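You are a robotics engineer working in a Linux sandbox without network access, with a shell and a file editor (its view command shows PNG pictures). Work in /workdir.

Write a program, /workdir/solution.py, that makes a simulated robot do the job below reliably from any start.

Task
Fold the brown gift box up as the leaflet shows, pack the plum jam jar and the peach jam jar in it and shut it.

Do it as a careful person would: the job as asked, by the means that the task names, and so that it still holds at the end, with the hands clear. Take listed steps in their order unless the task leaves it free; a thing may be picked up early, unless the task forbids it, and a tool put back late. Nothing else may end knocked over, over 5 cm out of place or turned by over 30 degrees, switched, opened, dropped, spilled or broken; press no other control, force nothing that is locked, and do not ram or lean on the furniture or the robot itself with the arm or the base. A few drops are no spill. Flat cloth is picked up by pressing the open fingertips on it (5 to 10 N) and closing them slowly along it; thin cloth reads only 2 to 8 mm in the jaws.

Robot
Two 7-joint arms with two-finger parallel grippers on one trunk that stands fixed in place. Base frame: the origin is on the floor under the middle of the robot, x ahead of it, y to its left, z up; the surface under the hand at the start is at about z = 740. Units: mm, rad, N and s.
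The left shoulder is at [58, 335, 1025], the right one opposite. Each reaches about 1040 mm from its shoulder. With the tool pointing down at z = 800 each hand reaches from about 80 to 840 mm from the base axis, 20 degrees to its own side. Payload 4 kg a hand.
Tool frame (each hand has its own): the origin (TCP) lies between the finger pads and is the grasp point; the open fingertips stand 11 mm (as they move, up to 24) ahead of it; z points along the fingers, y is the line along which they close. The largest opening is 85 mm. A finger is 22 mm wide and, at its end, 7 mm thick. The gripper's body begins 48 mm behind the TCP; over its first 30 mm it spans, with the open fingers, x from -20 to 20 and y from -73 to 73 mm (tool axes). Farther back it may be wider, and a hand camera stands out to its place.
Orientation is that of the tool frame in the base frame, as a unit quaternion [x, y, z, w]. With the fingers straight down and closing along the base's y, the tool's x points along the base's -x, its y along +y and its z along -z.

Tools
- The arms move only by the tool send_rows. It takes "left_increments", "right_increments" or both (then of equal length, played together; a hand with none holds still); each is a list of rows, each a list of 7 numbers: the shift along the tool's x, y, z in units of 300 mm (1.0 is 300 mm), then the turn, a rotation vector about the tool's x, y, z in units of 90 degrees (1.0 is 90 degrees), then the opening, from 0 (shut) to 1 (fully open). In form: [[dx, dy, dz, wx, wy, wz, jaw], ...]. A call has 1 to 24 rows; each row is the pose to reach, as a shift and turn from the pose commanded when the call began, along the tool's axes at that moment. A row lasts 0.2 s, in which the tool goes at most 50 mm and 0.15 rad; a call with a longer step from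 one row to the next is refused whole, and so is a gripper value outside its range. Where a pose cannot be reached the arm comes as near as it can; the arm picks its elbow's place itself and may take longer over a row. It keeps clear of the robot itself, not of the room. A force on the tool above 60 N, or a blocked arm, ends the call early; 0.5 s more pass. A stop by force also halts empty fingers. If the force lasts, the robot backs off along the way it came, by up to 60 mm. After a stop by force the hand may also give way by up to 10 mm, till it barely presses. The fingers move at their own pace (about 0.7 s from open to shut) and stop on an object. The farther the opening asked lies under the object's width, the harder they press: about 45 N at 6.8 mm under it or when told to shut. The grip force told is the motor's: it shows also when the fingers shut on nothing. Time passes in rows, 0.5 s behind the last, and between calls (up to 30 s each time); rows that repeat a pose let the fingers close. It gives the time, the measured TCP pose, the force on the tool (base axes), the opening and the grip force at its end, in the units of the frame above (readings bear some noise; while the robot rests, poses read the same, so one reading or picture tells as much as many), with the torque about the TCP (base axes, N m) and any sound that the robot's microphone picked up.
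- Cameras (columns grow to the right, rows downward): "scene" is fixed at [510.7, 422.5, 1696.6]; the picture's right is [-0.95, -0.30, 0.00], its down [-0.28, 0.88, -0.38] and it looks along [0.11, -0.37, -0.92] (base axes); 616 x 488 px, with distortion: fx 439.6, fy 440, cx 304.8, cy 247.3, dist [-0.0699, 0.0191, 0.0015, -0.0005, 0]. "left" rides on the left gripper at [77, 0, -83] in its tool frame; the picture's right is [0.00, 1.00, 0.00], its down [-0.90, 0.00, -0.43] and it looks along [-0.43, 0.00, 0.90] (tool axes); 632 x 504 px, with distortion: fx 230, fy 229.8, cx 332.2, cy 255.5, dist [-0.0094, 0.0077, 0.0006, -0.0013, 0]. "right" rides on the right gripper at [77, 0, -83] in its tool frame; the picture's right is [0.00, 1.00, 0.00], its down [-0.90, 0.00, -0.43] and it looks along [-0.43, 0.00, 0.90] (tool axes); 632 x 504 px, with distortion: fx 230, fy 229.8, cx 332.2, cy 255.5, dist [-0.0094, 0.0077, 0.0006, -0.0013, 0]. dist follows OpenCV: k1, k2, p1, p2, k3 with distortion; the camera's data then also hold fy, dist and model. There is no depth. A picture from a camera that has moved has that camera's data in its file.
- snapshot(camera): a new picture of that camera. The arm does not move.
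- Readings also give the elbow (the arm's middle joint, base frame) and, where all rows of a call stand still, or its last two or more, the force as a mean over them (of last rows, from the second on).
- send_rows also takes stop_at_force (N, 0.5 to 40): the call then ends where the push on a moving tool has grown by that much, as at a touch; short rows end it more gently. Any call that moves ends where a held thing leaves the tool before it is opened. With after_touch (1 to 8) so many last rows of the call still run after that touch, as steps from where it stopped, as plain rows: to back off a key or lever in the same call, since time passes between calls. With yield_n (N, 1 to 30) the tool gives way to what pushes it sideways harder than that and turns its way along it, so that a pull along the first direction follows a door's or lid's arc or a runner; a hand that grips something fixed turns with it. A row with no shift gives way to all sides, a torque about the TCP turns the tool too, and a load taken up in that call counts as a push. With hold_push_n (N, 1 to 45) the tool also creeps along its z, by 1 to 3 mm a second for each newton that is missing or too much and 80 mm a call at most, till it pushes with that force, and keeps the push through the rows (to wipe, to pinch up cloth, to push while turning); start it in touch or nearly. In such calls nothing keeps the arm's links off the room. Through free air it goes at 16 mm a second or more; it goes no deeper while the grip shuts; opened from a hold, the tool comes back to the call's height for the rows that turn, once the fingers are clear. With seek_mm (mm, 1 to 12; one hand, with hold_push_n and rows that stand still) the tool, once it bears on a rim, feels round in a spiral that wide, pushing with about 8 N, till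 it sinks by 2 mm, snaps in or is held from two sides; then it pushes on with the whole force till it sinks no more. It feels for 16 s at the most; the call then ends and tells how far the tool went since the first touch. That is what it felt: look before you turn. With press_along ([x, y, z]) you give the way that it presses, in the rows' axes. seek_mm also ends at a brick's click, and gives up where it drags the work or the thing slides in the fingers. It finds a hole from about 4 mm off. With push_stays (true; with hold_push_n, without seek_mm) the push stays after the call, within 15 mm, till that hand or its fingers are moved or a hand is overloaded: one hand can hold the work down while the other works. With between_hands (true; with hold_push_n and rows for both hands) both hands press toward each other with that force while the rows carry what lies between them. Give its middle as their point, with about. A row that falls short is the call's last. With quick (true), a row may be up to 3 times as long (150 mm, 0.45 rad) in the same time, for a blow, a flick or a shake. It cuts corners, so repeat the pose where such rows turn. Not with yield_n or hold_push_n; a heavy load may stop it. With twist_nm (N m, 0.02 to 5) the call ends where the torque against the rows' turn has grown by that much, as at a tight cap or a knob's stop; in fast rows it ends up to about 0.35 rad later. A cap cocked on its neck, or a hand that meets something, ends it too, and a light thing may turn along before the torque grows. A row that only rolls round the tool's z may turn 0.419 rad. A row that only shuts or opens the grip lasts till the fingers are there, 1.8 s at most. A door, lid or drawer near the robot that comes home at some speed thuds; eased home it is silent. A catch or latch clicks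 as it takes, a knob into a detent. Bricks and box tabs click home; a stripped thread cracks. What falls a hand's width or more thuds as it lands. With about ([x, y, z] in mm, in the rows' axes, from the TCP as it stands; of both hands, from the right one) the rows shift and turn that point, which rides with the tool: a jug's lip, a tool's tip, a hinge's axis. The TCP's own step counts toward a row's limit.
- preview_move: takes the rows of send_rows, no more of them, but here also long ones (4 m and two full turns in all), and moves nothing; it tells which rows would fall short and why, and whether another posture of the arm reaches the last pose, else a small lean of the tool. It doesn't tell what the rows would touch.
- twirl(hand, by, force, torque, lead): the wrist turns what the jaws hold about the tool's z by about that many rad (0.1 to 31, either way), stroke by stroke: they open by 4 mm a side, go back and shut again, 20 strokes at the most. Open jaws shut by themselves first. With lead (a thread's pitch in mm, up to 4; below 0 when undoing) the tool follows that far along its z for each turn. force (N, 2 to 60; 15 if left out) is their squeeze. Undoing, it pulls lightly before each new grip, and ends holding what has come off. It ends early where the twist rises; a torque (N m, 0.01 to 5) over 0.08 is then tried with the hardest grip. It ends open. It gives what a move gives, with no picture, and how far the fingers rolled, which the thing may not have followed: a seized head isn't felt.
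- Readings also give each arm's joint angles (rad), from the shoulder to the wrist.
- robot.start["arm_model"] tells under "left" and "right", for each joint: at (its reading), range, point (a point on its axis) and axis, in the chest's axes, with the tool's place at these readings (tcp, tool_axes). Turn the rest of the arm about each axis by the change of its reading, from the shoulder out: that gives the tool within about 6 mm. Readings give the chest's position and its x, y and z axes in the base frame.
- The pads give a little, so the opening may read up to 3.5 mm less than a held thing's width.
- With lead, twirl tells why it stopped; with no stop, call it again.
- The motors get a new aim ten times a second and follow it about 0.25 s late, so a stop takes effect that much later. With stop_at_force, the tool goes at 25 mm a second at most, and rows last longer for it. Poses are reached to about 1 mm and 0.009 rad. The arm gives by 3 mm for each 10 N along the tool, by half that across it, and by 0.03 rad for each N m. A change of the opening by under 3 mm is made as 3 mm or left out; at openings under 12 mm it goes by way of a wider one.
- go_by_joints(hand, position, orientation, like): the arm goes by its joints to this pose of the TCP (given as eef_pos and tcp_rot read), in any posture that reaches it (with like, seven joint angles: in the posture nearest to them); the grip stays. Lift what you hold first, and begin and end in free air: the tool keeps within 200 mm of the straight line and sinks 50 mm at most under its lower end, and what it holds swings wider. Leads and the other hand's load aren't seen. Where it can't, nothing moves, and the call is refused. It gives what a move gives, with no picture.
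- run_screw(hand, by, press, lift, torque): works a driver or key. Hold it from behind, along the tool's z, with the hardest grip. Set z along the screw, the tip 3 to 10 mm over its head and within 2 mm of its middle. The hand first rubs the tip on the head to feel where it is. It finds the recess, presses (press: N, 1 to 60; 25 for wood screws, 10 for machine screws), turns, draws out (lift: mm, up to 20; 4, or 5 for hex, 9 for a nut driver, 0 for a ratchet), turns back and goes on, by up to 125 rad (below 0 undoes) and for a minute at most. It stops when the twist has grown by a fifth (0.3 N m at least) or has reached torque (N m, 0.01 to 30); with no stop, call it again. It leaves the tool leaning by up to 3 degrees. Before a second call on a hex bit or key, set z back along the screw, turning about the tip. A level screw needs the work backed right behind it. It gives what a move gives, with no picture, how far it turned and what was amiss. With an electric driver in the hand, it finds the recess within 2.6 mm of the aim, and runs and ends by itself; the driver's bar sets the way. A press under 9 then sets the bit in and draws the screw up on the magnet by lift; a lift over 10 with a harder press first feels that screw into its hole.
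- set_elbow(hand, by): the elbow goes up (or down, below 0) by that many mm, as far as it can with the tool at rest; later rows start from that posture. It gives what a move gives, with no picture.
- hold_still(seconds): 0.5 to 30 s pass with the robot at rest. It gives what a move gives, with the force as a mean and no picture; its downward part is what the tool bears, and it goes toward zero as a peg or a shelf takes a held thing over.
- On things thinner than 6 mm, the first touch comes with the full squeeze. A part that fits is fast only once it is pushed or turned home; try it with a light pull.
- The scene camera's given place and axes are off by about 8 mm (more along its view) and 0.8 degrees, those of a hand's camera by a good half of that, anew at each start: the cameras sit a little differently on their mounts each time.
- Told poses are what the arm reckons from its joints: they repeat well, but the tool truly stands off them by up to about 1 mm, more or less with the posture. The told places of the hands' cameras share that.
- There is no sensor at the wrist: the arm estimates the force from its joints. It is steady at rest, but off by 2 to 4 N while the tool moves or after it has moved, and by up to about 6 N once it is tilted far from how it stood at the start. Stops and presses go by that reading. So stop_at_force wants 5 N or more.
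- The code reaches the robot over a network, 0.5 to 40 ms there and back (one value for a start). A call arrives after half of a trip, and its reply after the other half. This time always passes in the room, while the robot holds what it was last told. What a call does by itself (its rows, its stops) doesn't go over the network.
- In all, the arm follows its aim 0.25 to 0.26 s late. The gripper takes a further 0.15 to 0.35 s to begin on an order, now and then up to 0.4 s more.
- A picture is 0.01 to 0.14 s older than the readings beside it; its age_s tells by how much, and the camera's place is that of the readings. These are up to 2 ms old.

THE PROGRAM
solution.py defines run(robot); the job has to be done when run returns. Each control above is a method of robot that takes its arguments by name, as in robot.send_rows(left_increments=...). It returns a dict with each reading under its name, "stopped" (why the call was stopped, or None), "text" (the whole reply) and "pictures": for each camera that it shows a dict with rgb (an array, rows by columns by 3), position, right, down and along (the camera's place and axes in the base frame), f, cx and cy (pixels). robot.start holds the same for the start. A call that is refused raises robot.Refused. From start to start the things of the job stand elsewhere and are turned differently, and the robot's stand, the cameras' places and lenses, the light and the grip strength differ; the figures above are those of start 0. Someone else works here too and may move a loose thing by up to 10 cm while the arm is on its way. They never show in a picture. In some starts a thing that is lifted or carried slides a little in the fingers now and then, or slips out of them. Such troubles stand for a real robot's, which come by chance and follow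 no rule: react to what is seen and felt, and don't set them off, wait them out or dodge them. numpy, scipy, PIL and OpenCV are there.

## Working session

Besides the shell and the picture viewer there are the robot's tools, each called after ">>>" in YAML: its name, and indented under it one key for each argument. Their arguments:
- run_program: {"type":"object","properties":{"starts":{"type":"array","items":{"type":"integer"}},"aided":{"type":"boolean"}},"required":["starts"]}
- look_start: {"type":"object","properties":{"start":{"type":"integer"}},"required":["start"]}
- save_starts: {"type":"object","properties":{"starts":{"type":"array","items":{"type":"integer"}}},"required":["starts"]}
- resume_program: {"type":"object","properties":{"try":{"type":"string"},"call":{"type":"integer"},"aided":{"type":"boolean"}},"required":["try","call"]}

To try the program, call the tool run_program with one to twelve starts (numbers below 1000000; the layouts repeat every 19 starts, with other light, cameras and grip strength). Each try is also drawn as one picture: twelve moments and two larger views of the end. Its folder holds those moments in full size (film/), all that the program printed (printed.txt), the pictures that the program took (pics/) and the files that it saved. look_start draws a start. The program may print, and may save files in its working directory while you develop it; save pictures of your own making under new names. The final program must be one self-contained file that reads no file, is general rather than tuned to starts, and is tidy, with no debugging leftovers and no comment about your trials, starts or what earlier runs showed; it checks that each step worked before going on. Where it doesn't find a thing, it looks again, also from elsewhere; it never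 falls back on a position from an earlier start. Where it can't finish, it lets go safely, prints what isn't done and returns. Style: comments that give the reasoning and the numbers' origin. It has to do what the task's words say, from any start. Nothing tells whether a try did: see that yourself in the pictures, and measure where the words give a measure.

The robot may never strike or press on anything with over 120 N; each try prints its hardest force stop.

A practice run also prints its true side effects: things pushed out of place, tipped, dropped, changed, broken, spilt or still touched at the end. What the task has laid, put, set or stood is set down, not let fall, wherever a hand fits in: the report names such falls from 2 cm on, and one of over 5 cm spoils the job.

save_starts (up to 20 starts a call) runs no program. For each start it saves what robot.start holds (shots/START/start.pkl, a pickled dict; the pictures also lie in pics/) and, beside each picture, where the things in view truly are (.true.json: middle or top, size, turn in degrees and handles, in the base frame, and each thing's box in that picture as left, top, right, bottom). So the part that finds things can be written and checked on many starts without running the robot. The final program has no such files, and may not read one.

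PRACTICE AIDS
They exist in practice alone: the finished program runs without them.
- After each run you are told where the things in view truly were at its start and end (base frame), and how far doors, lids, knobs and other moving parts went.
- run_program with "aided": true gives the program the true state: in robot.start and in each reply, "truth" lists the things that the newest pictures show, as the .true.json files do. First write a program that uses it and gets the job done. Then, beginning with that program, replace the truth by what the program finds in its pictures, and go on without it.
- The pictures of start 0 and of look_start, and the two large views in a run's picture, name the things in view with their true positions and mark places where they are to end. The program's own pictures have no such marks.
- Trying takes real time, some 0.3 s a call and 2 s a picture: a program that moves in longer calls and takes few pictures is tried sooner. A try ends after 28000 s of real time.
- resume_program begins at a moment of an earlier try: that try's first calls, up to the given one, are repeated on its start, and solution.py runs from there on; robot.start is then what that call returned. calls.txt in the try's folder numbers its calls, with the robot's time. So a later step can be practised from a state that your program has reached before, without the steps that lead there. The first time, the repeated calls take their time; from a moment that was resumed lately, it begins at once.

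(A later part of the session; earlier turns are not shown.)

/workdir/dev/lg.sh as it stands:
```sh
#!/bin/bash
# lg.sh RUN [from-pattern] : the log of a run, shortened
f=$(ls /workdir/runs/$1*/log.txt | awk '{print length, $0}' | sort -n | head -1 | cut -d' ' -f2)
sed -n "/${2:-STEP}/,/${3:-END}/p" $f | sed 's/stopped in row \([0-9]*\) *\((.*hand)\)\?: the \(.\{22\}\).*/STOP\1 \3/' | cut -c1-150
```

>>> run_program:
  starts: [100,101,102,103,104,105,106,107]

```text
start 100: the program ran to its end; ended at 664 s after 271 calls; force stops 0; side effects: none; picture: runs/066_start100/film.png
truly, at the start (base frame, mm): brown gift box middle [602.0, 122.0, 741.0], turned -127.0 degrees; plum jam jar middle [573.0, -239.0, 763.0], turned -90.0 degrees; brown gift box inside top [605.0, 120.0, 743.0], turned -127.0 degrees; peach jam jar middle [646.0, -245.0, 763.0], turned -87.0 degrees; brown gift box front wall middle [534.0, 174.0, 741.0], turned to 0.0 degrees (shut 90.0, open 0.0); brown gift box left front ear middle [603.0, 264.0, 741.0], turned to -0.0 degrees (shut 90.0, open 0.0); brown gift box right front ear middle [467.0, 82.0, 741.0], turned to -0.0 degrees (shut 90.0, open 0.0); brown gift box left outer wall middle [677.0, 222.0, 741.0], turned to -0.0 degrees (shut 90.0, open 0.0); brown gift box left wall top middle [698.0, 250.0, 741.0], turned to 0.0 degrees (shut 90.0, open 0.0); brown gift box right outer wall middle [527.0, 23.0, 741.0], turned to -0.0 degrees (shut 90.0, open 0.0); brown gift box left inner wall middle [719.0, 278.0, 741.0], turned to 0.0 degrees (shut 90.0, open 0.0); brown gift box right wall top middle [506.0, -5.0, 741.0], turned to 0.0 degrees (shut 90.0, open 0.0); brown gift box back wall middle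 [671.0, 71.0, 741.0], turned to -0.0 degrees (shut 90.0, open 0.0); brown gift box left back ear middle [738.0, 163.0, 741.0], turned to 0.0 degrees (shut 90.0, open 0.0); brown gift box right inner wall middle [485.0, -33.0, 741.0], turned to 0.0 degrees (shut 90.0, open 0.0); brown gift box right back ear middle [601.0, -19.0, 741.0], turned to 0.0 degrees (shut 90.0, open 0.0)
truly, at the end (base frame, mm): brown gift box right wall top middle [518.0, 137.0, 805.0], turned to 82.4 degrees (shut 90.0, open 0.0); brown gift box left wall top middle [520.0, 318.0, 805.0], turned to 81.0 degrees (shut 90.0, open 0.0); brown gift box right outer wall middle [518.0, 134.0, 773.0], turned to 89.6 degrees (shut 90.0, open 0.0); brown gift box left outer wall middle [520.0, 321.0, 773.0], turned to 89.6 degrees (shut 90.0, open 0.0); brown gift box right lid wing middle [519.0, 145.0, 779.0], turned to 89.1 degrees (shut 90.0, open 0.0); brown gift box right inner wall middle [518.0, 141.0, 774.0], turned to 96.9 degrees (shut 90.0, open 0.0); brown gift box left lid wing middle [521.0, 310.0, 779.0], turned to 89.1 degrees (shut 90.0, open 0.0); brown gift box left inner wall middle [520.0, 314.0, 775.0], turned to 98.2 degrees (shut 90.0, open 0.0); brown gift box lid middle [519.0, 228.0, 802.0], turned to 91.2 degrees (shut 90.0, open 0.0); brown gift box front wall middle [465.0, 228.0, 773.0], turned to 89.2 degrees (shut 90.0, open 0.0); brown gift box tuck flap middle [468.0, 228.0, 772.0], turned to 88.3 degrees (shut 90.0, open 0.0); brown gift box back wall middle [572.0, 227.0, 773.0], turned to 91.2 degrees (shut 90.0, open 0.0)
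truly, parts that move: brown gift box front wall turns from 90 (shut) to 0 (open) degrees: 0 at the start, 0 to 135.5 on the way, 89.2 at the end; brown gift box left front ear turns from 90 (shut) to 0 (open) degrees: -0 at the start, -2.1 to 149.5 on the way, 89.5 at the end; brown gift box right front ear turns from 90 (shut) to 0 (open) degrees: -0 at the start, -2.1 to 141.1 on the way, 89.5 at the end; brown gift box left outer wall turns from 90 (shut) to 0 (open) degrees: -0 at the start, -0 to 90.4 on the way, 89.6 at the end; brown gift box left wall top turns from 90 (shut) to 0 (open) degrees: 0 at the start, 0 to 99 on the way, 81 at the end; brown gift box right outer wall turns from 90 (shut) to 0 (open) degrees: -0 at the start, -0 to 90.3 on the way, 89.6 at the end; brown gift box left inner wall turns from 90 (shut) to 0 (open) degrees: 0 at the start, 0 to 110.2 on the way, 98.2 at the end; brown gift box right wall top turns from 90 (shut) to 0 (open) degrees: 0 at the start, 0 to 99.3 on the way, 82.4 at the end
roll the right side wall: stopped in row 3 (right hand): the arm was blocked; the commanded pose is now the measured one
The jars are packed and the box is shut.
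END 663.7 clicks 4 [271]

start 101: the program ran to its end; ended at 647 s after 258 calls; force stops 0; side effects: none; picture: runs/066_start101/film.png
truly, at the start (base frame, mm): brown gift box middle [532.0, 122.0, 741.0], turned -58.0 degrees; plum jam jar middle [522.0, -130.0, 763.0], turned -92.0 degrees; brown gift box inside top [535.0, 124.0, 743.0], turned -58.0 degrees; peach jam jar middle [591.0, -130.0, 763.0], turned -90.0 degrees; brown gift box right front ear middle [520.0, -19.0, 741.0], turned to -0.0 degrees (shut 90.0, open 0.0); brown gift box left outer wall middle [466.0, 228.0, 741.0], turned to -0.0 degrees (shut 90.0, open 0.0); brown gift box left wall top middle [448.0, 257.0, 741.0], turned to 0.0 degrees (shut 90.0, open 0.0); brown gift box left back ear middle [543.0, 262.0, 741.0], turned to 0.0 degrees (shut 90.0, open 0.0); brown gift box right inner wall middle [634.0, -44.0, 741.0], turned to 0.0 degrees (shut 90.0, open 0.0); brown gift box left inner wall middle [429.0, 287.0, 741.0], turned to 0.0 degrees (shut 90.0, open 0.0); brown gift box left front ear middle [400.0, 174.0, 741.0], turned to -0.0 degrees (shut 90.0, open 0.0); brown gift box right wall top middle [616.0, -14.0, 741.0], turned to 0.0 degrees (shut 90.0, open 0.0); brown gift box back wall middle [605.0, 167.0, 741.0], turned to -0.0 degrees (shut 90.0, open 0.0); brown gift box right outer wall middle [598.0, 15.0, 741.0], turned to -0.0 degrees (shut 90.0, open 0.0); brown gift box left lid wing middle [621.0, 300.0, 741.0], turned to 0.0 degrees (shut 90.0, open 0.0); brown gift box front wall middle [459.0, 77.0, 741.0], turned to 0.0 degrees (shut 90.0, open 0.0)
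truly, at the end (base frame, mm): brown gift box right wall top middle [495.0, 136.0, 805.0], turned to 81.9 degrees (shut 90.0, open 0.0); brown gift box left wall top middle [496.0, 316.0, 805.0], turned to 82.1 degrees (shut 90.0, open 0.0); brown gift box right outer wall middle [495.0, 133.0, 773.0], turned to 89.6 degrees (shut 90.0, open 0.0); brown gift box left outer wall middle [496.0, 320.0, 773.0], turned to 89.6 degrees (shut 90.0, open 0.0); brown gift box right lid wing middle [496.0, 144.0, 779.0], turned to 89.1 degrees (shut 90.0, open 0.0); brown gift box right inner wall middle [495.0, 140.0, 774.0], turned to 97.4 degrees (shut 90.0, open 0.0); brown gift box left lid wing middle [497.0, 309.0, 779.0], turned to 89.1 degrees (shut 90.0, open 0.0); brown gift box left inner wall middle [496.0, 313.0, 774.0], turned to 97.2 degrees (shut 90.0, open 0.0); brown gift box lid middle [495.0, 226.0, 802.0], turned to 91.3 degrees (shut 90.0, open 0.0); brown gift box front wall middle [441.0, 226.0, 773.0], turned to 89.2 degrees (shut 90.0, open 0.0); brown gift box tuck flap middle [444.0, 226.0, 772.0], turned to 88.3 degrees (shut 90.0, open 0.0); brown gift box back wall middle [549.0, 226.0, 773.0], turned to 91.2 degrees (shut 90.0, open 0.0)
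truly, parts that move: brown gift box right front ear turns from 90 (shut) to 0 (open) degrees: -0 at the start, -3.2 to 147 on the way, 89.5 at the end; brown gift box left outer wall turns from 90 (shut) to 0 (open) degrees: -0 at the start, -0 to 90.3 on the way, 89.6 at the end; brown gift box left wall top turns from 90 (shut) to 0 (open) degrees: 0 at the start, 0 to 99.1 on the way, 82.1 at the end; brown gift box left back ear turns from 90 (shut) to 0 (open) degrees: 0 at the start, -36.7 to 149.1 on the way, 89.5 at the end; brown gift box right inner wall turns from 90 (shut) to 0 (open) degrees: 0 at the start, -0.2 to 109.2 on the way, 97.4 at the end; brown gift box left inner wall turns from 90 (shut) to 0 (open) degrees: 0 at the start, 0 to 109.8 on the way, 97.2 at the end; brown gift box left front ear turns from 90 (shut) to 0 (open) degrees: -0 at the start, -3.2 to 147.6 on the way, 89.5 at the end; brown gift box right wall top turns from 90 (shut) to 0 (open) degrees: 0 at the start, 0 to 99.3 on the way, 81.9 at the end
The jars are packed and the box is shut.
END 647.3 clicks 4 [258]

start 102: the program ran to its end; ended at 652 s after 259 calls; force stops 0; side effects: none; picture: runs/066_start102/film.png
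truly, at the start (base frame, mm): brown gift box middle [561.0, 184.0, 741.0], turned -85.0 degrees; plum jam jar middle [511.0, -149.0, 763.0], turned -68.0 degrees; brown gift box inside top [565.0, 184.0, 743.0], turned -85.0 degrees; peach jam jar middle [647.0, -91.0, 763.0], turned -71.0 degrees; brown gift box left front ear middle [468.0, 290.0, 741.0], turned to -0.0 degrees (shut 90.0, open 0.0); brown gift box front wall middle [476.0, 176.0, 741.0], turned to 0.0 degrees (shut 90.0, open 0.0); brown gift box left outer wall middle [550.0, 308.0, 741.0], turned to -0.0 degrees (shut 90.0, open 0.0); brown gift box left wall top middle [547.0, 343.0, 741.0], turned to 0.0 degrees (shut 90.0, open 0.0); brown gift box left inner wall middle [544.0, 377.0, 741.0], turned to 0.0 degrees (shut 90.0, open 0.0); brown gift box left back ear middle [635.0, 305.0, 741.0], turned to 0.0 degrees (shut 90.0, open 0.0); brown gift box back wall middle [647.0, 191.0, 741.0], turned to -0.0 degrees (shut 90.0, open 0.0); brown gift box right front ear middle [488.0, 63.0, 741.0], turned to -0.0 degrees (shut 90.0, open 0.0); brown gift box right inner wall middle [578.0, -9.0, 741.0], turned to 0.0 degrees (shut 90.0, open 0.0); brown gift box right outer wall middle [572.0, 59.0, 741.0], turned to -0.0 degrees (shut 90.0, open 0.0); brown gift box right wall top middle [575.0, 25.0, 741.0], turned to 0.0 degrees (shut 90.0, open 0.0); brown gift box left lid wing middle [721.0, 304.0, 741.0], turned to 0.0 degrees (shut 90.0, open 0.0)
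truly, at the end (base frame, mm): brown gift box left wall top middle [523.0, 315.0, 805.0], turned to 81.8 degrees (shut 90.0, open 0.0); brown gift box right wall top middle [520.0, 135.0, 805.0], turned to 80.8 degrees (shut 90.0, open 0.0); brown gift box left outer wall middle [523.0, 318.0, 773.0], turned to 89.6 degrees (shut 90.0, open 0.0); brown gift box right outer wall middle [520.0, 131.0, 773.0], turned to 89.6 degrees (shut 90.0, open 0.0); brown gift box left lid wing middle [524.0, 307.0, 779.0], turned to 89.1 degrees (shut 90.0, open 0.0); brown gift box left inner wall middle [523.0, 311.0, 775.0], turned to 97.4 degrees (shut 90.0, open 0.0); brown gift box right lid wing middle [521.0, 143.0, 779.0], turned to 89.1 degrees (shut 90.0, open 0.0); brown gift box right inner wall middle [520.0, 139.0, 775.0], turned to 98.5 degrees (shut 90.0, open 0.0); brown gift box lid middle [522.0, 225.0, 802.0], turned to 91.3 degrees (shut 90.0, open 0.0); brown gift box tuck flap middle [470.0, 226.0, 772.0], turned to 88.3 degrees (shut 90.0, open 0.0); brown gift box front wall middle [467.0, 226.0, 773.0], turned to 89.2 degrees (shut 90.0, open 0.0); brown gift box back wall middle [575.0, 224.0, 773.0], turned to 91.2 degrees (shut 90.0, open 0.0)
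truly, parts that move: brown gift box left front ear turns from 90 (shut) to 0 (open) degrees: -0 at the start, -2.7 to 149 on the way, 89.5 at the end; brown gift box front wall turns from 90 (shut) to 0 (open) degrees: 0 at the start, 0 to 135.9 on the way, 89.2 at the end; brown gift box left outer wall turns from 90 (shut) to 0 (open) degrees: -0 at the start, -0 to 90.3 on the way, 89.6 at the end; brown gift box left wall top turns from 90 (shut) to 0 (open) degrees: 0 at the start, 0 to 99.2 on the way, 81.8 at the end; brown gift box left inner wall turns from 90 (shut) to 0 (open) degrees: 0 at the start, 0 to 109.4 on the way, 97.4 at the end; brown gift box left back ear turns from 90 (shut) to 0 (open) degrees: 0 at the start, -37 to 150.4 on the way, 89.5 at the end; brown gift box back wall turns from 90 (shut) to 0 (open) degrees: -0 at the start, -0 to 149.4 on the way, 91.2 at the end; brown gift box right front ear turns from 90 (shut) to 0 (open) degrees: -0 at the start, -2.7 to 146.2 on the way, 89.5 at the end
The jars are packed and the box is shut.
END 651.4 clicks 4 [259]

start 103: the program ran to its end; ended at 670 s after 272 calls; force stops 0; side effects: none; picture: runs/066_start103/film.png
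truly, at the start (base frame, mm): brown gift box middle [462.0, 11.0, 741.0], turned -109.0 degrees; plum jam jar middle [490.0, -238.0, 763.0], turned -85.0 degrees; brown gift box inside top [466.0, 10.0, 743.0], turned -109.0 degrees; peach jam jar middle [595.0, -239.0, 763.0], turned -106.0 degrees; brown gift box left outer wall middle [504.0, 129.0, 741.0], turned to -0.0 degrees (shut 90.0, open 0.0); brown gift box left wall top middle [515.0, 162.0, 741.0], turned to 0.0 degrees (shut 90.0, open 0.0); brown gift box left inner wall middle [527.0, 194.0, 741.0], turned to 0.0 degrees (shut 90.0, open 0.0); brown gift box left back ear middle [579.0, 90.0, 741.0], turned to 0.0 degrees (shut 90.0, open 0.0); brown gift box left front ear middle [421.0, 146.0, 741.0], turned to -0.0 degrees (shut 90.0, open 0.0); brown gift box back wall middle [543.0, -17.0, 741.0], turned to -0.0 degrees (shut 90.0, open 0.0); brown gift box left lid wing middle [657.0, 54.0, 741.0], turned to 0.0 degrees (shut 90.0, open 0.0); brown gift box front wall middle [382.0, 39.0, 741.0], turned to 0.0 degrees (shut 90.0, open 0.0); brown gift box lid middle [622.0, -45.0, 741.0], turned to -0.0 degrees (shut 90.0, open 0.0); brown gift box right back ear middle [504.0, -124.0, 741.0], turned to 0.0 degrees (shut 90.0, open 0.0); brown gift box right outer wall middle [421.0, -107.0, 741.0], turned to -0.0 degrees (shut 90.0, open 0.0); brown gift box right lid wing middle [587.0, -144.0, 741.0], turned to 0.0 degrees (shut 90.0, open 0.0)
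truly, at the end (base frame, mm): brown gift box right wall top middle [494.0, 139.0, 805.0], turned to 82.4 degrees (shut 90.0, open 0.0); brown gift box left wall top middle [496.0, 319.0, 805.0], turned to 80.8 degrees (shut 90.0, open 0.0); brown gift box right outer wall middle [494.0, 136.0, 773.0], turned to 89.6 degrees (shut 90.0, open 0.0); brown gift box left outer wall middle [496.0, 323.0, 773.0], turned to 89.6 degrees (shut 90.0, open 0.0); brown gift box right lid wing middle [495.0, 147.0, 779.0], turned to 89.1 degrees (shut 90.0, open 0.0); brown gift box right inner wall middle [494.0, 143.0, 774.0], turned to 96.9 degrees (shut 90.0, open 0.0); brown gift box left lid wing middle [497.0, 312.0, 779.0], turned to 89.1 degrees (shut 90.0, open 0.0); brown gift box left inner wall middle [496.0, 316.0, 775.0], turned to 98.5 degrees (shut 90.0, open 0.0); brown gift box lid middle [495.0, 229.0, 802.0], turned to 91.2 degrees (shut 90.0, open 0.0); brown gift box tuck flap middle [443.0, 230.0, 772.0], turned to 88.4 degrees (shut 90.0, open 0.0); brown gift box front wall middle [440.0, 230.0, 773.0], turned to 89.2 degrees (shut 90.0, open 0.0); brown gift box back wall middle [548.0, 229.0, 773.0], turned to 91.2 degrees (shut 90.0, open 0.0)
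truly, parts that move: brown gift box left outer wall turns from 90 (shut) to 0 (open) degrees: -0 at the start, -0 to 90.4 on the way, 89.6 at the end; brown gift box left wall top turns from 90 (shut) to 0 (open) degrees: 0 at the start, 0 to 98.9 on the way, 80.8 at the end; brown gift box left inner wall turns from 90 (shut) to 0 (open) degrees: 0 at the start, 0 to 110.2 on the way, 98.5 at the end; brown gift box left back ear turns from 90 (shut) to 0 (open) degrees: 0 at the start, -37 to 145.1 on the way, 89.5 at the end; brown gift box left front ear turns from 90 (shut) to 0 (open) degrees: -0 at the start, -1.8 to 147.7 on the way, 89.5 at the end; brown gift box back wall turns from 90 (shut) to 0 (open) degrees: -0 at the start, -0 to 149.1 on the way, 91.2 at the end; brown gift box left lid wing turns from 90 (shut) to 0 (open) degrees: 0 at the start, 0 to 147.8 on the way, 89.1 at the end; brown gift box front wall turns from 90 (shut) to 0 (open) degrees: 0 at the start, 0 to 135.3 on the way, 89.2 at the end
The jars are packed and the box is shut.
END 670.0 clicks 4 [272]

start 104: the program ran to its end; ended at 649 s after 259 calls; force stops 0; side effects: none; picture: runs/066_start104/film.png
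truly, at the start (base frame, mm): brown gift box middle [558.0, 132.0, 741.0], turned -123.0 degrees; plum jam jar middle [512.0, -206.0, 763.0], turned -82.0 degrees; brown gift box inside top [561.0, 130.0, 743.0], turned -123.0 degrees; peach jam jar middle [587.0, -202.0, 763.0], turned -74.0 degrees; brown gift box right inner wall middle [452.0, -31.0, 741.0], turned to 0.0 degrees (shut 90.0, open 0.0); brown gift box front wall middle [486.0, 178.0, 741.0], turned to 0.0 degrees (shut 90.0, open 0.0); brown gift box left front ear middle [549.0, 273.0, 741.0], turned to -0.0 degrees (shut 90.0, open 0.0); brown gift box right wall top middle [471.0, -3.0, 741.0], turned to 0.0 degrees (shut 90.0, open 0.0); brown gift box right back ear middle [567.0, -9.0, 741.0], turned to 0.0 degrees (shut 90.0, open 0.0); brown gift box right lid wing middle [643.0, -49.0, 741.0], turned to 0.0 degrees (shut 90.0, open 0.0); brown gift box left outer wall middle [625.0, 237.0, 741.0], turned to -0.0 degrees (shut 90.0, open 0.0); brown gift box right outer wall middle [490.0, 27.0, 741.0], turned to -0.0 degrees (shut 90.0, open 0.0); brown gift box left wall top middle [644.0, 266.0, 741.0], turned to 0.0 degrees (shut 90.0, open 0.0); brown gift box right front ear middle [425.0, 82.0, 741.0], turned to -0.0 degrees (shut 90.0, open 0.0); brown gift box left inner wall middle [663.0, 295.0, 741.0], turned to 0.0 degrees (shut 90.0, open 0.0); brown gift box back wall middle [630.0, 85.0, 741.0], turned to -0.0 degrees (shut 90.0, open 0.0)
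truly, at the end (base frame, mm): brown gift box right wall top middle [494.0, 137.0, 805.0], turned to 80.9 degrees (shut 90.0, open 0.0); brown gift box left wall top middle [496.0, 317.0, 805.0], turned to 81.6 degrees (shut 90.0, open 0.0); brown gift box right outer wall middle [494.0, 133.0, 773.0], turned to 89.6 degrees (shut 90.0, open 0.0); brown gift box left outer wall middle [496.0, 320.0, 773.0], turned to 89.6 degrees (shut 90.0, open 0.0); brown gift box right lid wing middle [495.0, 145.0, 779.0], turned to 89.1 degrees (shut 90.0, open 0.0); brown gift box right inner wall middle [494.0, 140.0, 775.0], turned to 98.4 degrees (shut 90.0, open 0.0); brown gift box left lid wing middle [497.0, 309.0, 779.0], turned to 89.1 degrees (shut 90.0, open 0.0); brown gift box left inner wall middle [496.0, 313.0, 775.0], turned to 97.7 degrees (shut 90.0, open 0.0); brown gift box lid middle [495.0, 227.0, 802.0], turned to 91.3 degrees (shut 90.0, open 0.0); brown gift box front wall middle [440.0, 228.0, 773.0], turned to 89.2 degrees (shut 90.0, open 0.0); brown gift box tuck flap middle [443.0, 228.0, 772.0], turned to 88.3 degrees (shut 90.0, open 0.0); brown gift box back wall middle [548.0, 226.0, 773.0], turned to 91.2 degrees (shut 90.0, open 0.0)
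truly, parts that move: brown gift box right inner wall turns from 90 (shut) to 0 (open) degrees: 0 at the start, -0.1 to 107.5 on the way, 98.4 at the end; brown gift box front wall turns from 90 (shut) to 0 (open) degrees: 0 at the start, 0 to 136.2 on the way, 89.2 at the end; brown gift box left front ear turns from 90 (shut) to 0 (open) degrees: -0 at the start, -3.2 to 149.4 on the way, 89.5 at the end; brown gift box right wall top turns from 90 (shut) to 0 (open) degrees: 0 at the start, 0 to 99.2 on the way, 80.9 at the end; brown gift box right back ear turns from 90 (shut) to 0 (open) degrees: 0 at the start, -18.5 to 153.3 on the way, 89.5 at the end; brown gift box right lid wing turns from 90 (shut) to 0 (open) degrees: 0 at the start, -0.7 to 149.6 on the way, 89.1 at the end; brown gift box left outer wall turns from 90 (shut) to 0 (open) degrees: -0 at the start, -0 to 90.4 on the way, 89.6 at the end; brown gift box right outer wall turns from 90 (shut) to 0 (open) degrees: -0 at the start, -0 to 90.2 on the way, 89.6 at the end
The jars are packed and the box is shut.
END 648.9 clicks 4 [259]

start 105: the program ran to its end; ended at 641 s after 253 calls; force stops 0; side effects: none; picture: runs/066_start105/film.png
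truly, at the start (base frame, mm): brown gift box middle [415.0, 189.0, 741.0], turned -98.0 degrees; plum jam jar middle [357.0, -161.0, 763.0], turned -84.0 degrees; brown gift box inside top [419.0, 188.0, 743.0], turned -98.0 degrees; peach jam jar middle [476.0, -112.0, 763.0], turned -92.0 degrees; brown gift box left back ear middle [515.0, 289.0, 741.0], turned to 0.0 degrees (shut 90.0, open 0.0); brown gift box back wall middle [500.0, 176.0, 741.0], turned to -0.0 degrees (shut 90.0, open 0.0); brown gift box left outer wall middle [433.0, 312.0, 741.0], turned to -0.0 degrees (shut 90.0, open 0.0); brown gift box left wall top middle [438.0, 347.0, 741.0], turned to 0.0 degrees (shut 90.0, open 0.0); brown gift box left lid wing middle [598.0, 268.0, 741.0], turned to 0.0 degrees (shut 90.0, open 0.0); brown gift box lid middle [583.0, 164.0, 741.0], turned to -0.0 degrees (shut 90.0, open 0.0); brown gift box left inner wall middle [443.0, 381.0, 741.0], turned to 0.0 degrees (shut 90.0, open 0.0); brown gift box left front ear middle [348.0, 313.0, 741.0], turned to -0.0 degrees (shut 90.0, open 0.0); brown gift box front wall middle [331.0, 201.0, 741.0], turned to 0.0 degrees (shut 90.0, open 0.0); brown gift box right inner wall middle [387.0, -4.0, 741.0], turned to 0.0 degrees (shut 90.0, open 0.0); brown gift box right back ear middle [482.0, 64.0, 741.0], turned to 0.0 degrees (shut 90.0, open 0.0); brown gift box right wall top middle [392.0, 30.0, 741.0], turned to 0.0 degrees (shut 90.0, open 0.0)
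truly, at the end (base frame, mm): brown gift box right wall top middle [493.0, 136.0, 805.0], turned to 82.5 degrees (shut 90.0, open 0.0); brown gift box left wall top middle [488.0, 316.0, 805.0], turned to 84.6 degrees (shut 90.0, open 0.0); brown gift box right outer wall middle [493.0, 132.0, 773.0], turned to 89.6 degrees (shut 90.0, open 0.0); brown gift box left outer wall middle [488.0, 319.0, 773.0], turned to 89.6 degrees (shut 90.0, open 0.0); brown gift box right lid wing middle [494.0, 143.0, 779.0], turned to 89.2 degrees (shut 90.0, open 0.0); brown gift box right inner wall middle [493.0, 139.0, 774.0], turned to 96.8 degrees (shut 90.0, open 0.0); brown gift box left lid wing middle [490.0, 308.0, 779.0], turned to 89.1 degrees (shut 90.0, open 0.0); brown gift box left inner wall middle [488.0, 312.0, 774.0], turned to 94.7 degrees (shut 90.0, open 0.0); brown gift box lid middle [491.0, 226.0, 802.0], turned to 91.3 degrees (shut 90.0, open 0.0); brown gift box front wall middle [436.0, 224.0, 773.0], turned to 89.2 degrees (shut 90.0, open 0.0); brown gift box tuck flap middle [439.0, 225.0, 772.0], turned to 88.3 degrees (shut 90.0, open 0.0); brown gift box back wall middle [544.0, 227.0, 773.0], turned to 91.2 degrees (shut 90.0, open 0.0); gift box leaflet middle [828.0, 114.0, 873.0], turned -86.0 degrees
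truly, parts that move: brown gift box left back ear turns from 90 (shut) to 0 (open) degrees: 0 at the start, -38.4 to 147.5 on the way, 89.5 at the end; brown gift box back wall turns from 90 (shut) to 0 (open) degrees: -0 at the start, -0 to 150.6 on the way, 91.2 at the end; brown gift box left outer wall turns from 90 (shut) to 0 (open) degrees: -0 at the start, -0 to 90.4 on the way, 89.6 at the end; brown gift box left wall top turns from 90 (shut) to 0 (open) degrees: 0 at the start, 0 to 99.2 on the way, 84.6 at the end; brown gift box left lid wing turns from 90 (shut) to 0 (open) degrees: 0 at the start, 0 to 147.2 on the way, 89.1 at the end; brown gift box lid turns from 90 (shut) to 0 (open) degrees: -0 at the start, -1 to 91.3 on the way, 91.3 at the end; brown gift box left inner wall turns from 90 (shut) to 0 (open) degrees: 0 at the start, 0 to 109.6 on the way, 94.7 at the end; brown gift box left front ear turns from 90 (shut) to 0 (open) degrees: -0 at the start, -3.6 to 151 on the way, 89.5 at the end
The jars are packed and the box is shut.
END 640.7 clicks 4 [253]

start 106: the program ran to its end; ended at 702 s after 287 calls; force stops 0; side effects: none; picture: runs/066_start106/film.png
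truly, at the start (base frame, mm): brown gift box middle [610.0, 213.0, 741.0], turned -120.0 degrees; plum jam jar middle [541.0, -97.0, 763.0], turned -97.0 degrees; brown gift box inside top [614.0, 211.0, 743.0], turned -120.0 degrees; peach jam jar middle [639.0, -162.0, 763.0], turned -104.0 degrees; brown gift box front wall middle [537.0, 256.0, 741.0], turned to 0.0 degrees (shut 90.0, open 0.0); brown gift box left front ear middle [595.0, 354.0, 741.0], turned to -0.0 degrees (shut 90.0, open 0.0); brown gift box left outer wall middle [674.0, 321.0, 741.0], turned to -0.0 degrees (shut 90.0, open 0.0); brown gift box left wall top middle [691.0, 351.0, 741.0], turned to 0.0 degrees (shut 90.0, open 0.0); brown gift box right front ear middle [480.0, 157.0, 741.0], turned to -0.0 degrees (shut 90.0, open 0.0); brown gift box left inner wall middle [708.0, 380.0, 741.0], turned to 0.0 degrees (shut 90.0, open 0.0); brown gift box back wall middle [684.0, 170.0, 741.0], turned to -0.0 degrees (shut 90.0, open 0.0); brown gift box left back ear middle [740.0, 269.0, 741.0], turned to 0.0 degrees (shut 90.0, open 0.0); brown gift box right outer wall middle [547.0, 105.0, 741.0], turned to -0.0 degrees (shut 90.0, open 0.0); brown gift box right inner wall middle [512.0, 45.0, 741.0], turned to 0.0 degrees (shut 90.0, open 0.0); brown gift box right wall top middle [530.0, 75.0, 741.0], turned to 0.0 degrees (shut 90.0, open 0.0); brown gift box right back ear middle [625.0, 72.0, 741.0], turned to 0.0 degrees (shut 90.0, open 0.0)
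truly, at the end (base frame, mm): brown gift box right wall top middle [524.0, 138.0, 805.0], turned to 81.1 degrees (shut 90.0, open 0.0); brown gift box left wall top middle [525.0, 318.0, 805.0], turned to 83.6 degrees (shut 90.0, open 0.0); brown gift box right outer wall middle [524.0, 134.0, 773.0], turned to 89.6 degrees (shut 90.0, open 0.0); brown gift box left outer wall middle [525.0, 321.0, 773.0], turned to 89.6 degrees (shut 90.0, open 0.0); brown gift box right lid wing middle [525.0, 145.0, 779.0], turned to 89.1 degrees (shut 90.0, open 0.0); brown gift box right inner wall middle [524.0, 141.0, 775.0], turned to 98.2 degrees (shut 90.0, open 0.0); brown gift box left lid wing middle [526.0, 310.0, 779.0], turned to 89.1 degrees (shut 90.0, open 0.0); brown gift box left inner wall middle [525.0, 314.0, 774.0], turned to 95.7 degrees (shut 90.0, open 0.0); brown gift box lid middle [524.0, 228.0, 802.0], turned to 91.2 degrees (shut 90.0, open 0.0); brown gift box tuck flap middle [473.0, 228.0, 772.0], turned to 88.4 degrees (shut 90.0, open 0.0); brown gift box front wall middle [470.0, 228.0, 773.0], turned to 89.2 degrees (shut 90.0, open 0.0); brown gift box back wall middle [577.0, 227.0, 773.0], turned to 91.2 degrees (shut 90.0, open 0.0)
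truly, parts that move: brown gift box front wall turns from 90 (shut) to 0 (open) degrees: 0 at the start, 0 to 135.8 on the way, 89.2 at the end; brown gift box left front ear turns from 90 (shut) to 0 (open) degrees: -0 at the start, -2.6 to 146.8 on the way, 89.5 at the end; brown gift box left outer wall turns from 90 (shut) to 0 (open) degrees: -0 at the start, -0 to 90.4 on the way, 89.6 at the end; brown gift box left wall top turns from 90 (shut) to 0 (open) degrees: 0 at the start, 0 to 99 on the way, 83.6 at the end; brown gift box right front ear turns from 90 (shut) to 0 (open) degrees: -0 at the start, -2.6 to 145.9 on the way, 89.5 at the end; brown gift box left inner wall turns from 90 (shut) to 0 (open) degrees: 0 at the start, 0 to 109.4 on the way, 95.7 at the end; brown gift box back wall turns from 90 (shut) to 0 (open) degrees: -0 at the start, -0 to 149.8 on the way, 91.2 at the end; brown gift box left back ear turns from 90 (shut) to 0 (open) degrees: 0 at the start, -37.5 to 149 on the way, 89.5 at the end
pack the jars: stopped in row 4 (right hand): the force on the tool changed by as much as was asked; the commanded pose now lies on the row's line, as
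The jars are packed and the box is shut.
END 702.2 clicks 4 [287]

start 107: the program ran to its end; ended at 1060 s after 418 calls; force stops 0; side effects: none; picture: runs/066_start107/film.png
truly, at the start (base frame, mm): brown gift box middle [551.0, -33.0, 741.0], turned -54.0 degrees; plum jam jar middle [529.0, -266.0, 763.0], turned -124.0 degrees; brown gift box inside top [555.0, -31.0, 743.0], turned -54.0 degrees; peach jam jar middle [621.0, -261.0, 763.0], turned -94.0 degrees; brown gift box left back ear middle [554.0, 108.0, 741.0], turned to 0.0 degrees (shut 90.0, open 0.0); brown gift box left outer wall middle [479.0, 68.0, 741.0], turned to -0.0 degrees (shut 90.0, open 0.0); brown gift box left wall top middle [458.0, 97.0, 741.0], turned to 0.0 degrees (shut 90.0, open 0.0); brown gift box left inner wall middle [439.0, 125.0, 741.0], turned to 0.0 degrees (shut 90.0, open 0.0); brown gift box back wall middle [621.0, 16.0, 741.0], turned to -0.0 degrees (shut 90.0, open 0.0); brown gift box left lid wing middle [628.0, 151.0, 741.0], turned to 0.0 degrees (shut 90.0, open 0.0); brown gift box left front ear middle [417.0, 10.0, 741.0], turned to -0.0 degrees (shut 90.0, open 0.0); brown gift box lid middle [689.0, 65.0, 741.0], turned to -0.0 degrees (shut 90.0, open 0.0); brown gift box right front ear middle [549.0, -175.0, 741.0], turned to -0.0 degrees (shut 90.0, open 0.0); brown gift box front wall middle [482.0, -83.0, 741.0], turned to 0.0 degrees (shut 90.0, open 0.0); brown gift box tuck flap middle [755.0, 112.0, 741.0], turned to -0.0 degrees (shut 90.0, open 0.0); brown gift box right back ear middle [686.0, -77.0, 741.0], turned to 0.0 degrees (shut 90.0, open 0.0)
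truly, at the end (base frame, mm): brown gift box middle [649.0, 223.0, 741.0], turned -95.0 degrees; peach jam jar middle [636.0, 188.0, 766.0], turned -55.0 degrees; brown gift box left lid wing middle [653.0, 306.0, 816.0], turned to 88.2 degrees (shut 90.0, open 0.0); brown gift box left wall top middle [657.0, 313.0, 805.0], turned to 83.1 degrees (shut 90.0, open 0.0); brown gift box left outer wall middle [657.0, 316.0, 773.0], turned to 89.6 degrees (shut 90.0, open 0.0); brown gift box left inner wall middle [657.0, 309.0, 774.0], turned to 96.2 degrees (shut 90.0, open 0.0); brown gift box right lid wing middle [638.0, 142.0, 816.0], turned to 88.9 degrees (shut 90.0, open 0.0); brown gift box right wall top middle [641.0, 133.0, 805.0], turned to 80.3 degrees (shut 90.0, open 0.0); brown gift box tuck flap middle [593.0, 228.0, 850.0], turned to 67.8 degrees (shut 90.0, open 0.0); brown gift box right outer wall middle [641.0, 130.0, 773.0], turned to 89.6 degrees (shut 90.0, open 0.0); brown gift box right inner wall middle [642.0, 137.0, 775.0], turned to 99.0 degrees (shut 90.0, open 0.0); brown gift box lid middle [659.0, 222.0, 835.0], turned to 53.5 degrees (shut 90.0, open 0.0); brown gift box front wall middle [596.0, 228.0, 773.0], turned to 90.9 degrees (shut 90.0, open 0.0); brown gift box back wall middle [702.0, 219.0, 773.0], turned to 91.2 degrees (shut 90.0, open 0.0)
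truly, parts that move: brown gift box left back ear turns from 90 (shut) to 0 (open) degrees: 0 at the start, -35.8 to 150.4 on the way, 89.5 at the end; brown gift box left outer wall turns from 90 (shut) to 0 (open) degrees: -0 at the start, -0 to 90.4 on the way, 89.6 at the end; brown gift box left wall top turns from 90 (shut) to 0 (open) degrees: 0 at the start, -0.2 to 99.1 on the way, 83.1 at the end; brown gift box left inner wall turns from 90 (shut) to 0 (open) degrees: 0 at the start, 0 to 109.3 on the way, 96.2 at the end; brown gift box back wall turns from 90 (shut) to 0 (open) degrees: -0 at the start, -0 to 148.5 on the way, 91.2 at the end; brown gift box left lid wing turns from 90 (shut) to 0 (open) degrees: 0 at the start, 0 to 148.4 on the way, 88.2 at the end; brown gift box left front ear turns from 90 (shut) to 0 (open) degrees: -0 at the start, -3.4 to 146.6 on the way, 89.5 at the end; brown gift box lid turns from 90 (shut) to 0 (open) degrees: -0 at the start, -1.5 to 85.8 on the way, 53.5 at the end
shut the lid: could not shut the lid
shut the lid: could not shut the lid
shut the lid: could not shut the lid
shut the lid: could not shut the lid
shut the lid: could not shut the lid
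Not done: shut the lid
END 1055.1 clicks 4 [418]
```

```bash
cd /workdir && ls && ls src dev && wc -l src/*.py && bash dev/lg.sh 066_start107 | tail -120
```

```text
dev
pics
runs
shots
solution.py
src
start0
view
dev:
b.py
box.py
chk.py
e1.py
e10.py
e11.py
e12.py
e13.py
e14.py
e15.py
e16.py
e17.py
e18.py
e19.py
e2.py
e20.py
e3.py
e4.py
e5.py
e6.py
e7.py
e8.py
e9.py
ed.py
geo.py
jar.py
last.sh
lg.sh
lib0.py
lib1.py
m.py
mk.py
mock.py
odd.py
rp.py
s1.py
s2.py
s3.py
s4.py
sw.py
t1.py
t2.py
t3.py
t4.py
t_comp.py
t_ik.py
t_rect.py
tr.py
v.py
v1.py
v10.py
v11.py
v12.py
v13.py
v14.py
v2.py
v3.py
v4.py
v5.py
v6.py
v7.py
v8.py
v9.py
vis.py
x1.py
x2.py
z1.py

src:
a_geom.py
b_box.py
c_fit.py
d_rig.py
d_see.py
e_job.py
z_dev.py
  121 src/a_geom.py
   60 src/b_box.py
  269 src/c_fit.py
  215 src/d_rig.py
  123 src/d_see.py
  765 src/e_job.py
  130 src/z_dev.py
 1683 total
STEP 0 survey [0] t=0
  survey[9] (545 -32 -55)  sh92
  calibrate[14] (552 -32 -55)  sh98
STEP 1 square_up [14] t=40 400 914
  look[25] (498 195 -79)  sh100
  look[33] (500 221 -85)  sh100
STEP 2 front_wall [33] t=76
  look[45] (500 221 -85)  sh100 FRO=79
STEP 3 back_wall [45] t=106
  look[57] (500 221 -85)  sh99 lBE=58
  look[68] (493 227 -91)  sh93 BAC=88 lBE=5 rBE=-14
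STEP 4 right_ears [68] t=160
  look[75] (526 225 -90)  sh93
  look[82] (523 231 -90)  sh95 BAC=81 rFE=-0 rBE=76
  look[89] (524 231 -90)  sh96 FRO=89 rFE=85
  look[97] (523 231 -90)  sh96 BAC=87
  look[103] (525 230 -90)  sh88
STEP 5 left_wall [103] t=253
  look[110] (525 230 -90)  sh88 BAC=88 lFE=-1 lBE=90
  look[117] (524 230 -90)  sh89 FRO=88 lFE=87
   NOTE[123] STOP24 held thing left the to
   NOTE[126] heard: click, click
  look[129] (524 231 -89)  sh86 lO=89 lT=95 lI=96
STEP 6 right_wall [129] t=326
  look[136] (523 232 -90)  sh93 rFE=85 rBE=76
  look[143] (523 232 -90)  sh94 BAC=88 rFE=70 rBE=91
  look[150] (523 232 -90)  sh94 FRO=89 rFE=90
   NOTE[158] heard: click, click
  look[160] (523 233 -90)  sh91 rO=89 rT=78 rI=98
  look[164] (524 231 -90)  sh95
STEP 7 pack [164] t=427
  lids[164] [ 529 -238] /
  lids[170] [ 528 -265] [ 619 -260] /
  lids[172] [ 529 -265] /
  look[177] (524 231 -90)  sh91
   NOTE[179] STOP18 force on the tool chan
  look[183] (524 232 -90)  sh93
  lids[183] [534 265] /
  lids[185] [ 619 -260] /
  lids[187] [ 621 -260] /
  look[192] (524 231 -90)  sh92
   NOTE[194] STOP20 force on the tool chan
  look[198] (524 232 -90)  sh93
  lids[198] [534 265] [522 200] /
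STEP 8 tuck_flap [198] t=498
  look[206] (524 231 -90)  sh91
  look[213] (523 231 -89)  sh94 TUC=86
STEP 9 wings [213] t=536
  look[220] (525 231 -90)  sh96 lW=88
  look[223] (525 231 -90)  sh96 TUC=86 lW=88 rW=-2
  look[231] (525 232 -90)  sh94
  look[238] (524 232 -90)  sh91 rW=88
  look[242] (524 231 -90)  sh94 TUC=86 lW=83 rW=89
STEP 10 shut [242] t=606
  look[254] (516 231 -90)  sh94 LID=50 TUC=68 lW=89 rW=87
  look[265] (526 231 -90)  sh95 LID=52 TUC=69 lW=90 rW=89
  look[276] (535 230 -91)  sh95 LID=53 TUC=69 lW=90 rW=90
shut the lid: could not shut the lid
  look[278] (535 230 -91)  sh95 FRO=90 BAC=92 LID=53 TUC=69 lFE=90 lBE=90 lW=90 lO=90 lT=82 lI=98 rFE=90 rBE=90 rW=90 rO=90 rT=82 rI=98
STEP 10 shut [278] t=692
  look[289] (545 230 -91)  sh95 LID=53 TUC=69 lW=90 rW=90
  look[300] (556 230 -91)  sh95 LID=53 TUC=69 lW=91 rW=90
  look[311] (565 230 -92)  sh93 LID=53 TUC=69 lW=91 rW=90
shut the lid: could not shut the lid
  look[313] (565 230 -92)  sh93 FRO=90 BAC=92 LID=53 TUC=69 lFE=90 lBE=90 lW=91 lO=90 lT=82 lI=98 rFE=90 rBE=90 rW=90 rO=90 rT=82 rI=98
STEP 10 shut [313] t=784
  look[324] (575 229 -92)  sh93 LID=54 TUC=69 lW=91 rW=90
  look[335] (583 228 -93)  sh93 LID=54 TUC=69 lW=91 rW=90
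  look[346] (592 228 -93)  sh93 LID=54 TUC=69 lW=91 rW=90
shut the lid: could not shut the lid
  look[348] (592 228 -93)  sh93 FRO=91 BAC=91 LID=54 TUC=69 lFE=90 lBE=90 lW=91 lO=90 lT=82 lI=98 rFE=90 rBE=90 rW=90 rO=90 rT=82 rI=98
STEP 10 shut [348] t=874
  look[359] (601 227 -94)  sh93 LID=54 TUC=69 lW=91 rW=90
  look[370] (611 227 -94)  sh93 LID=54 TUC=69 lW=91 rW=90
  look[381] (620 226 -95)  sh93 LID=53 TUC=69 lW=91 rW=90
shut the lid: could not shut the lid
  look[383] (620 226 -95)  sh93 FRO=90 BAC=92 LID=53 TUC=69 lFE=90 lBE=90 lW=91 lO=90 lT=82 lI=98 rFE=90 rBE=90 rW=90 rO=90 rT=82 rI=98
STEP 10 shut [383] t=964
  look[394] (630 225 -95)  sh93 LID=53 TUC=69 lW=91 rW=90
  look[405] (640 225 -95)  sh93 LID=53 TUC=70 lW=91 rW=90
  look[416] (649 224 -96)  sh93 LID=52 TUC=71 lW=91 rW=90
shut the lid: could not shut the lid
  look[418] (649 224 -96)  sh91 FRO=91 BAC=93 LID=51 TUC=71 lFE=90 lBE=90 lW=91 lO=90 lT=82 lI=98 rFE=90 rBE=90 rW=90 rO=90 rT=82 rI=98
Not done: shut the lid
END 1055.1 clicks 4 [418]
```

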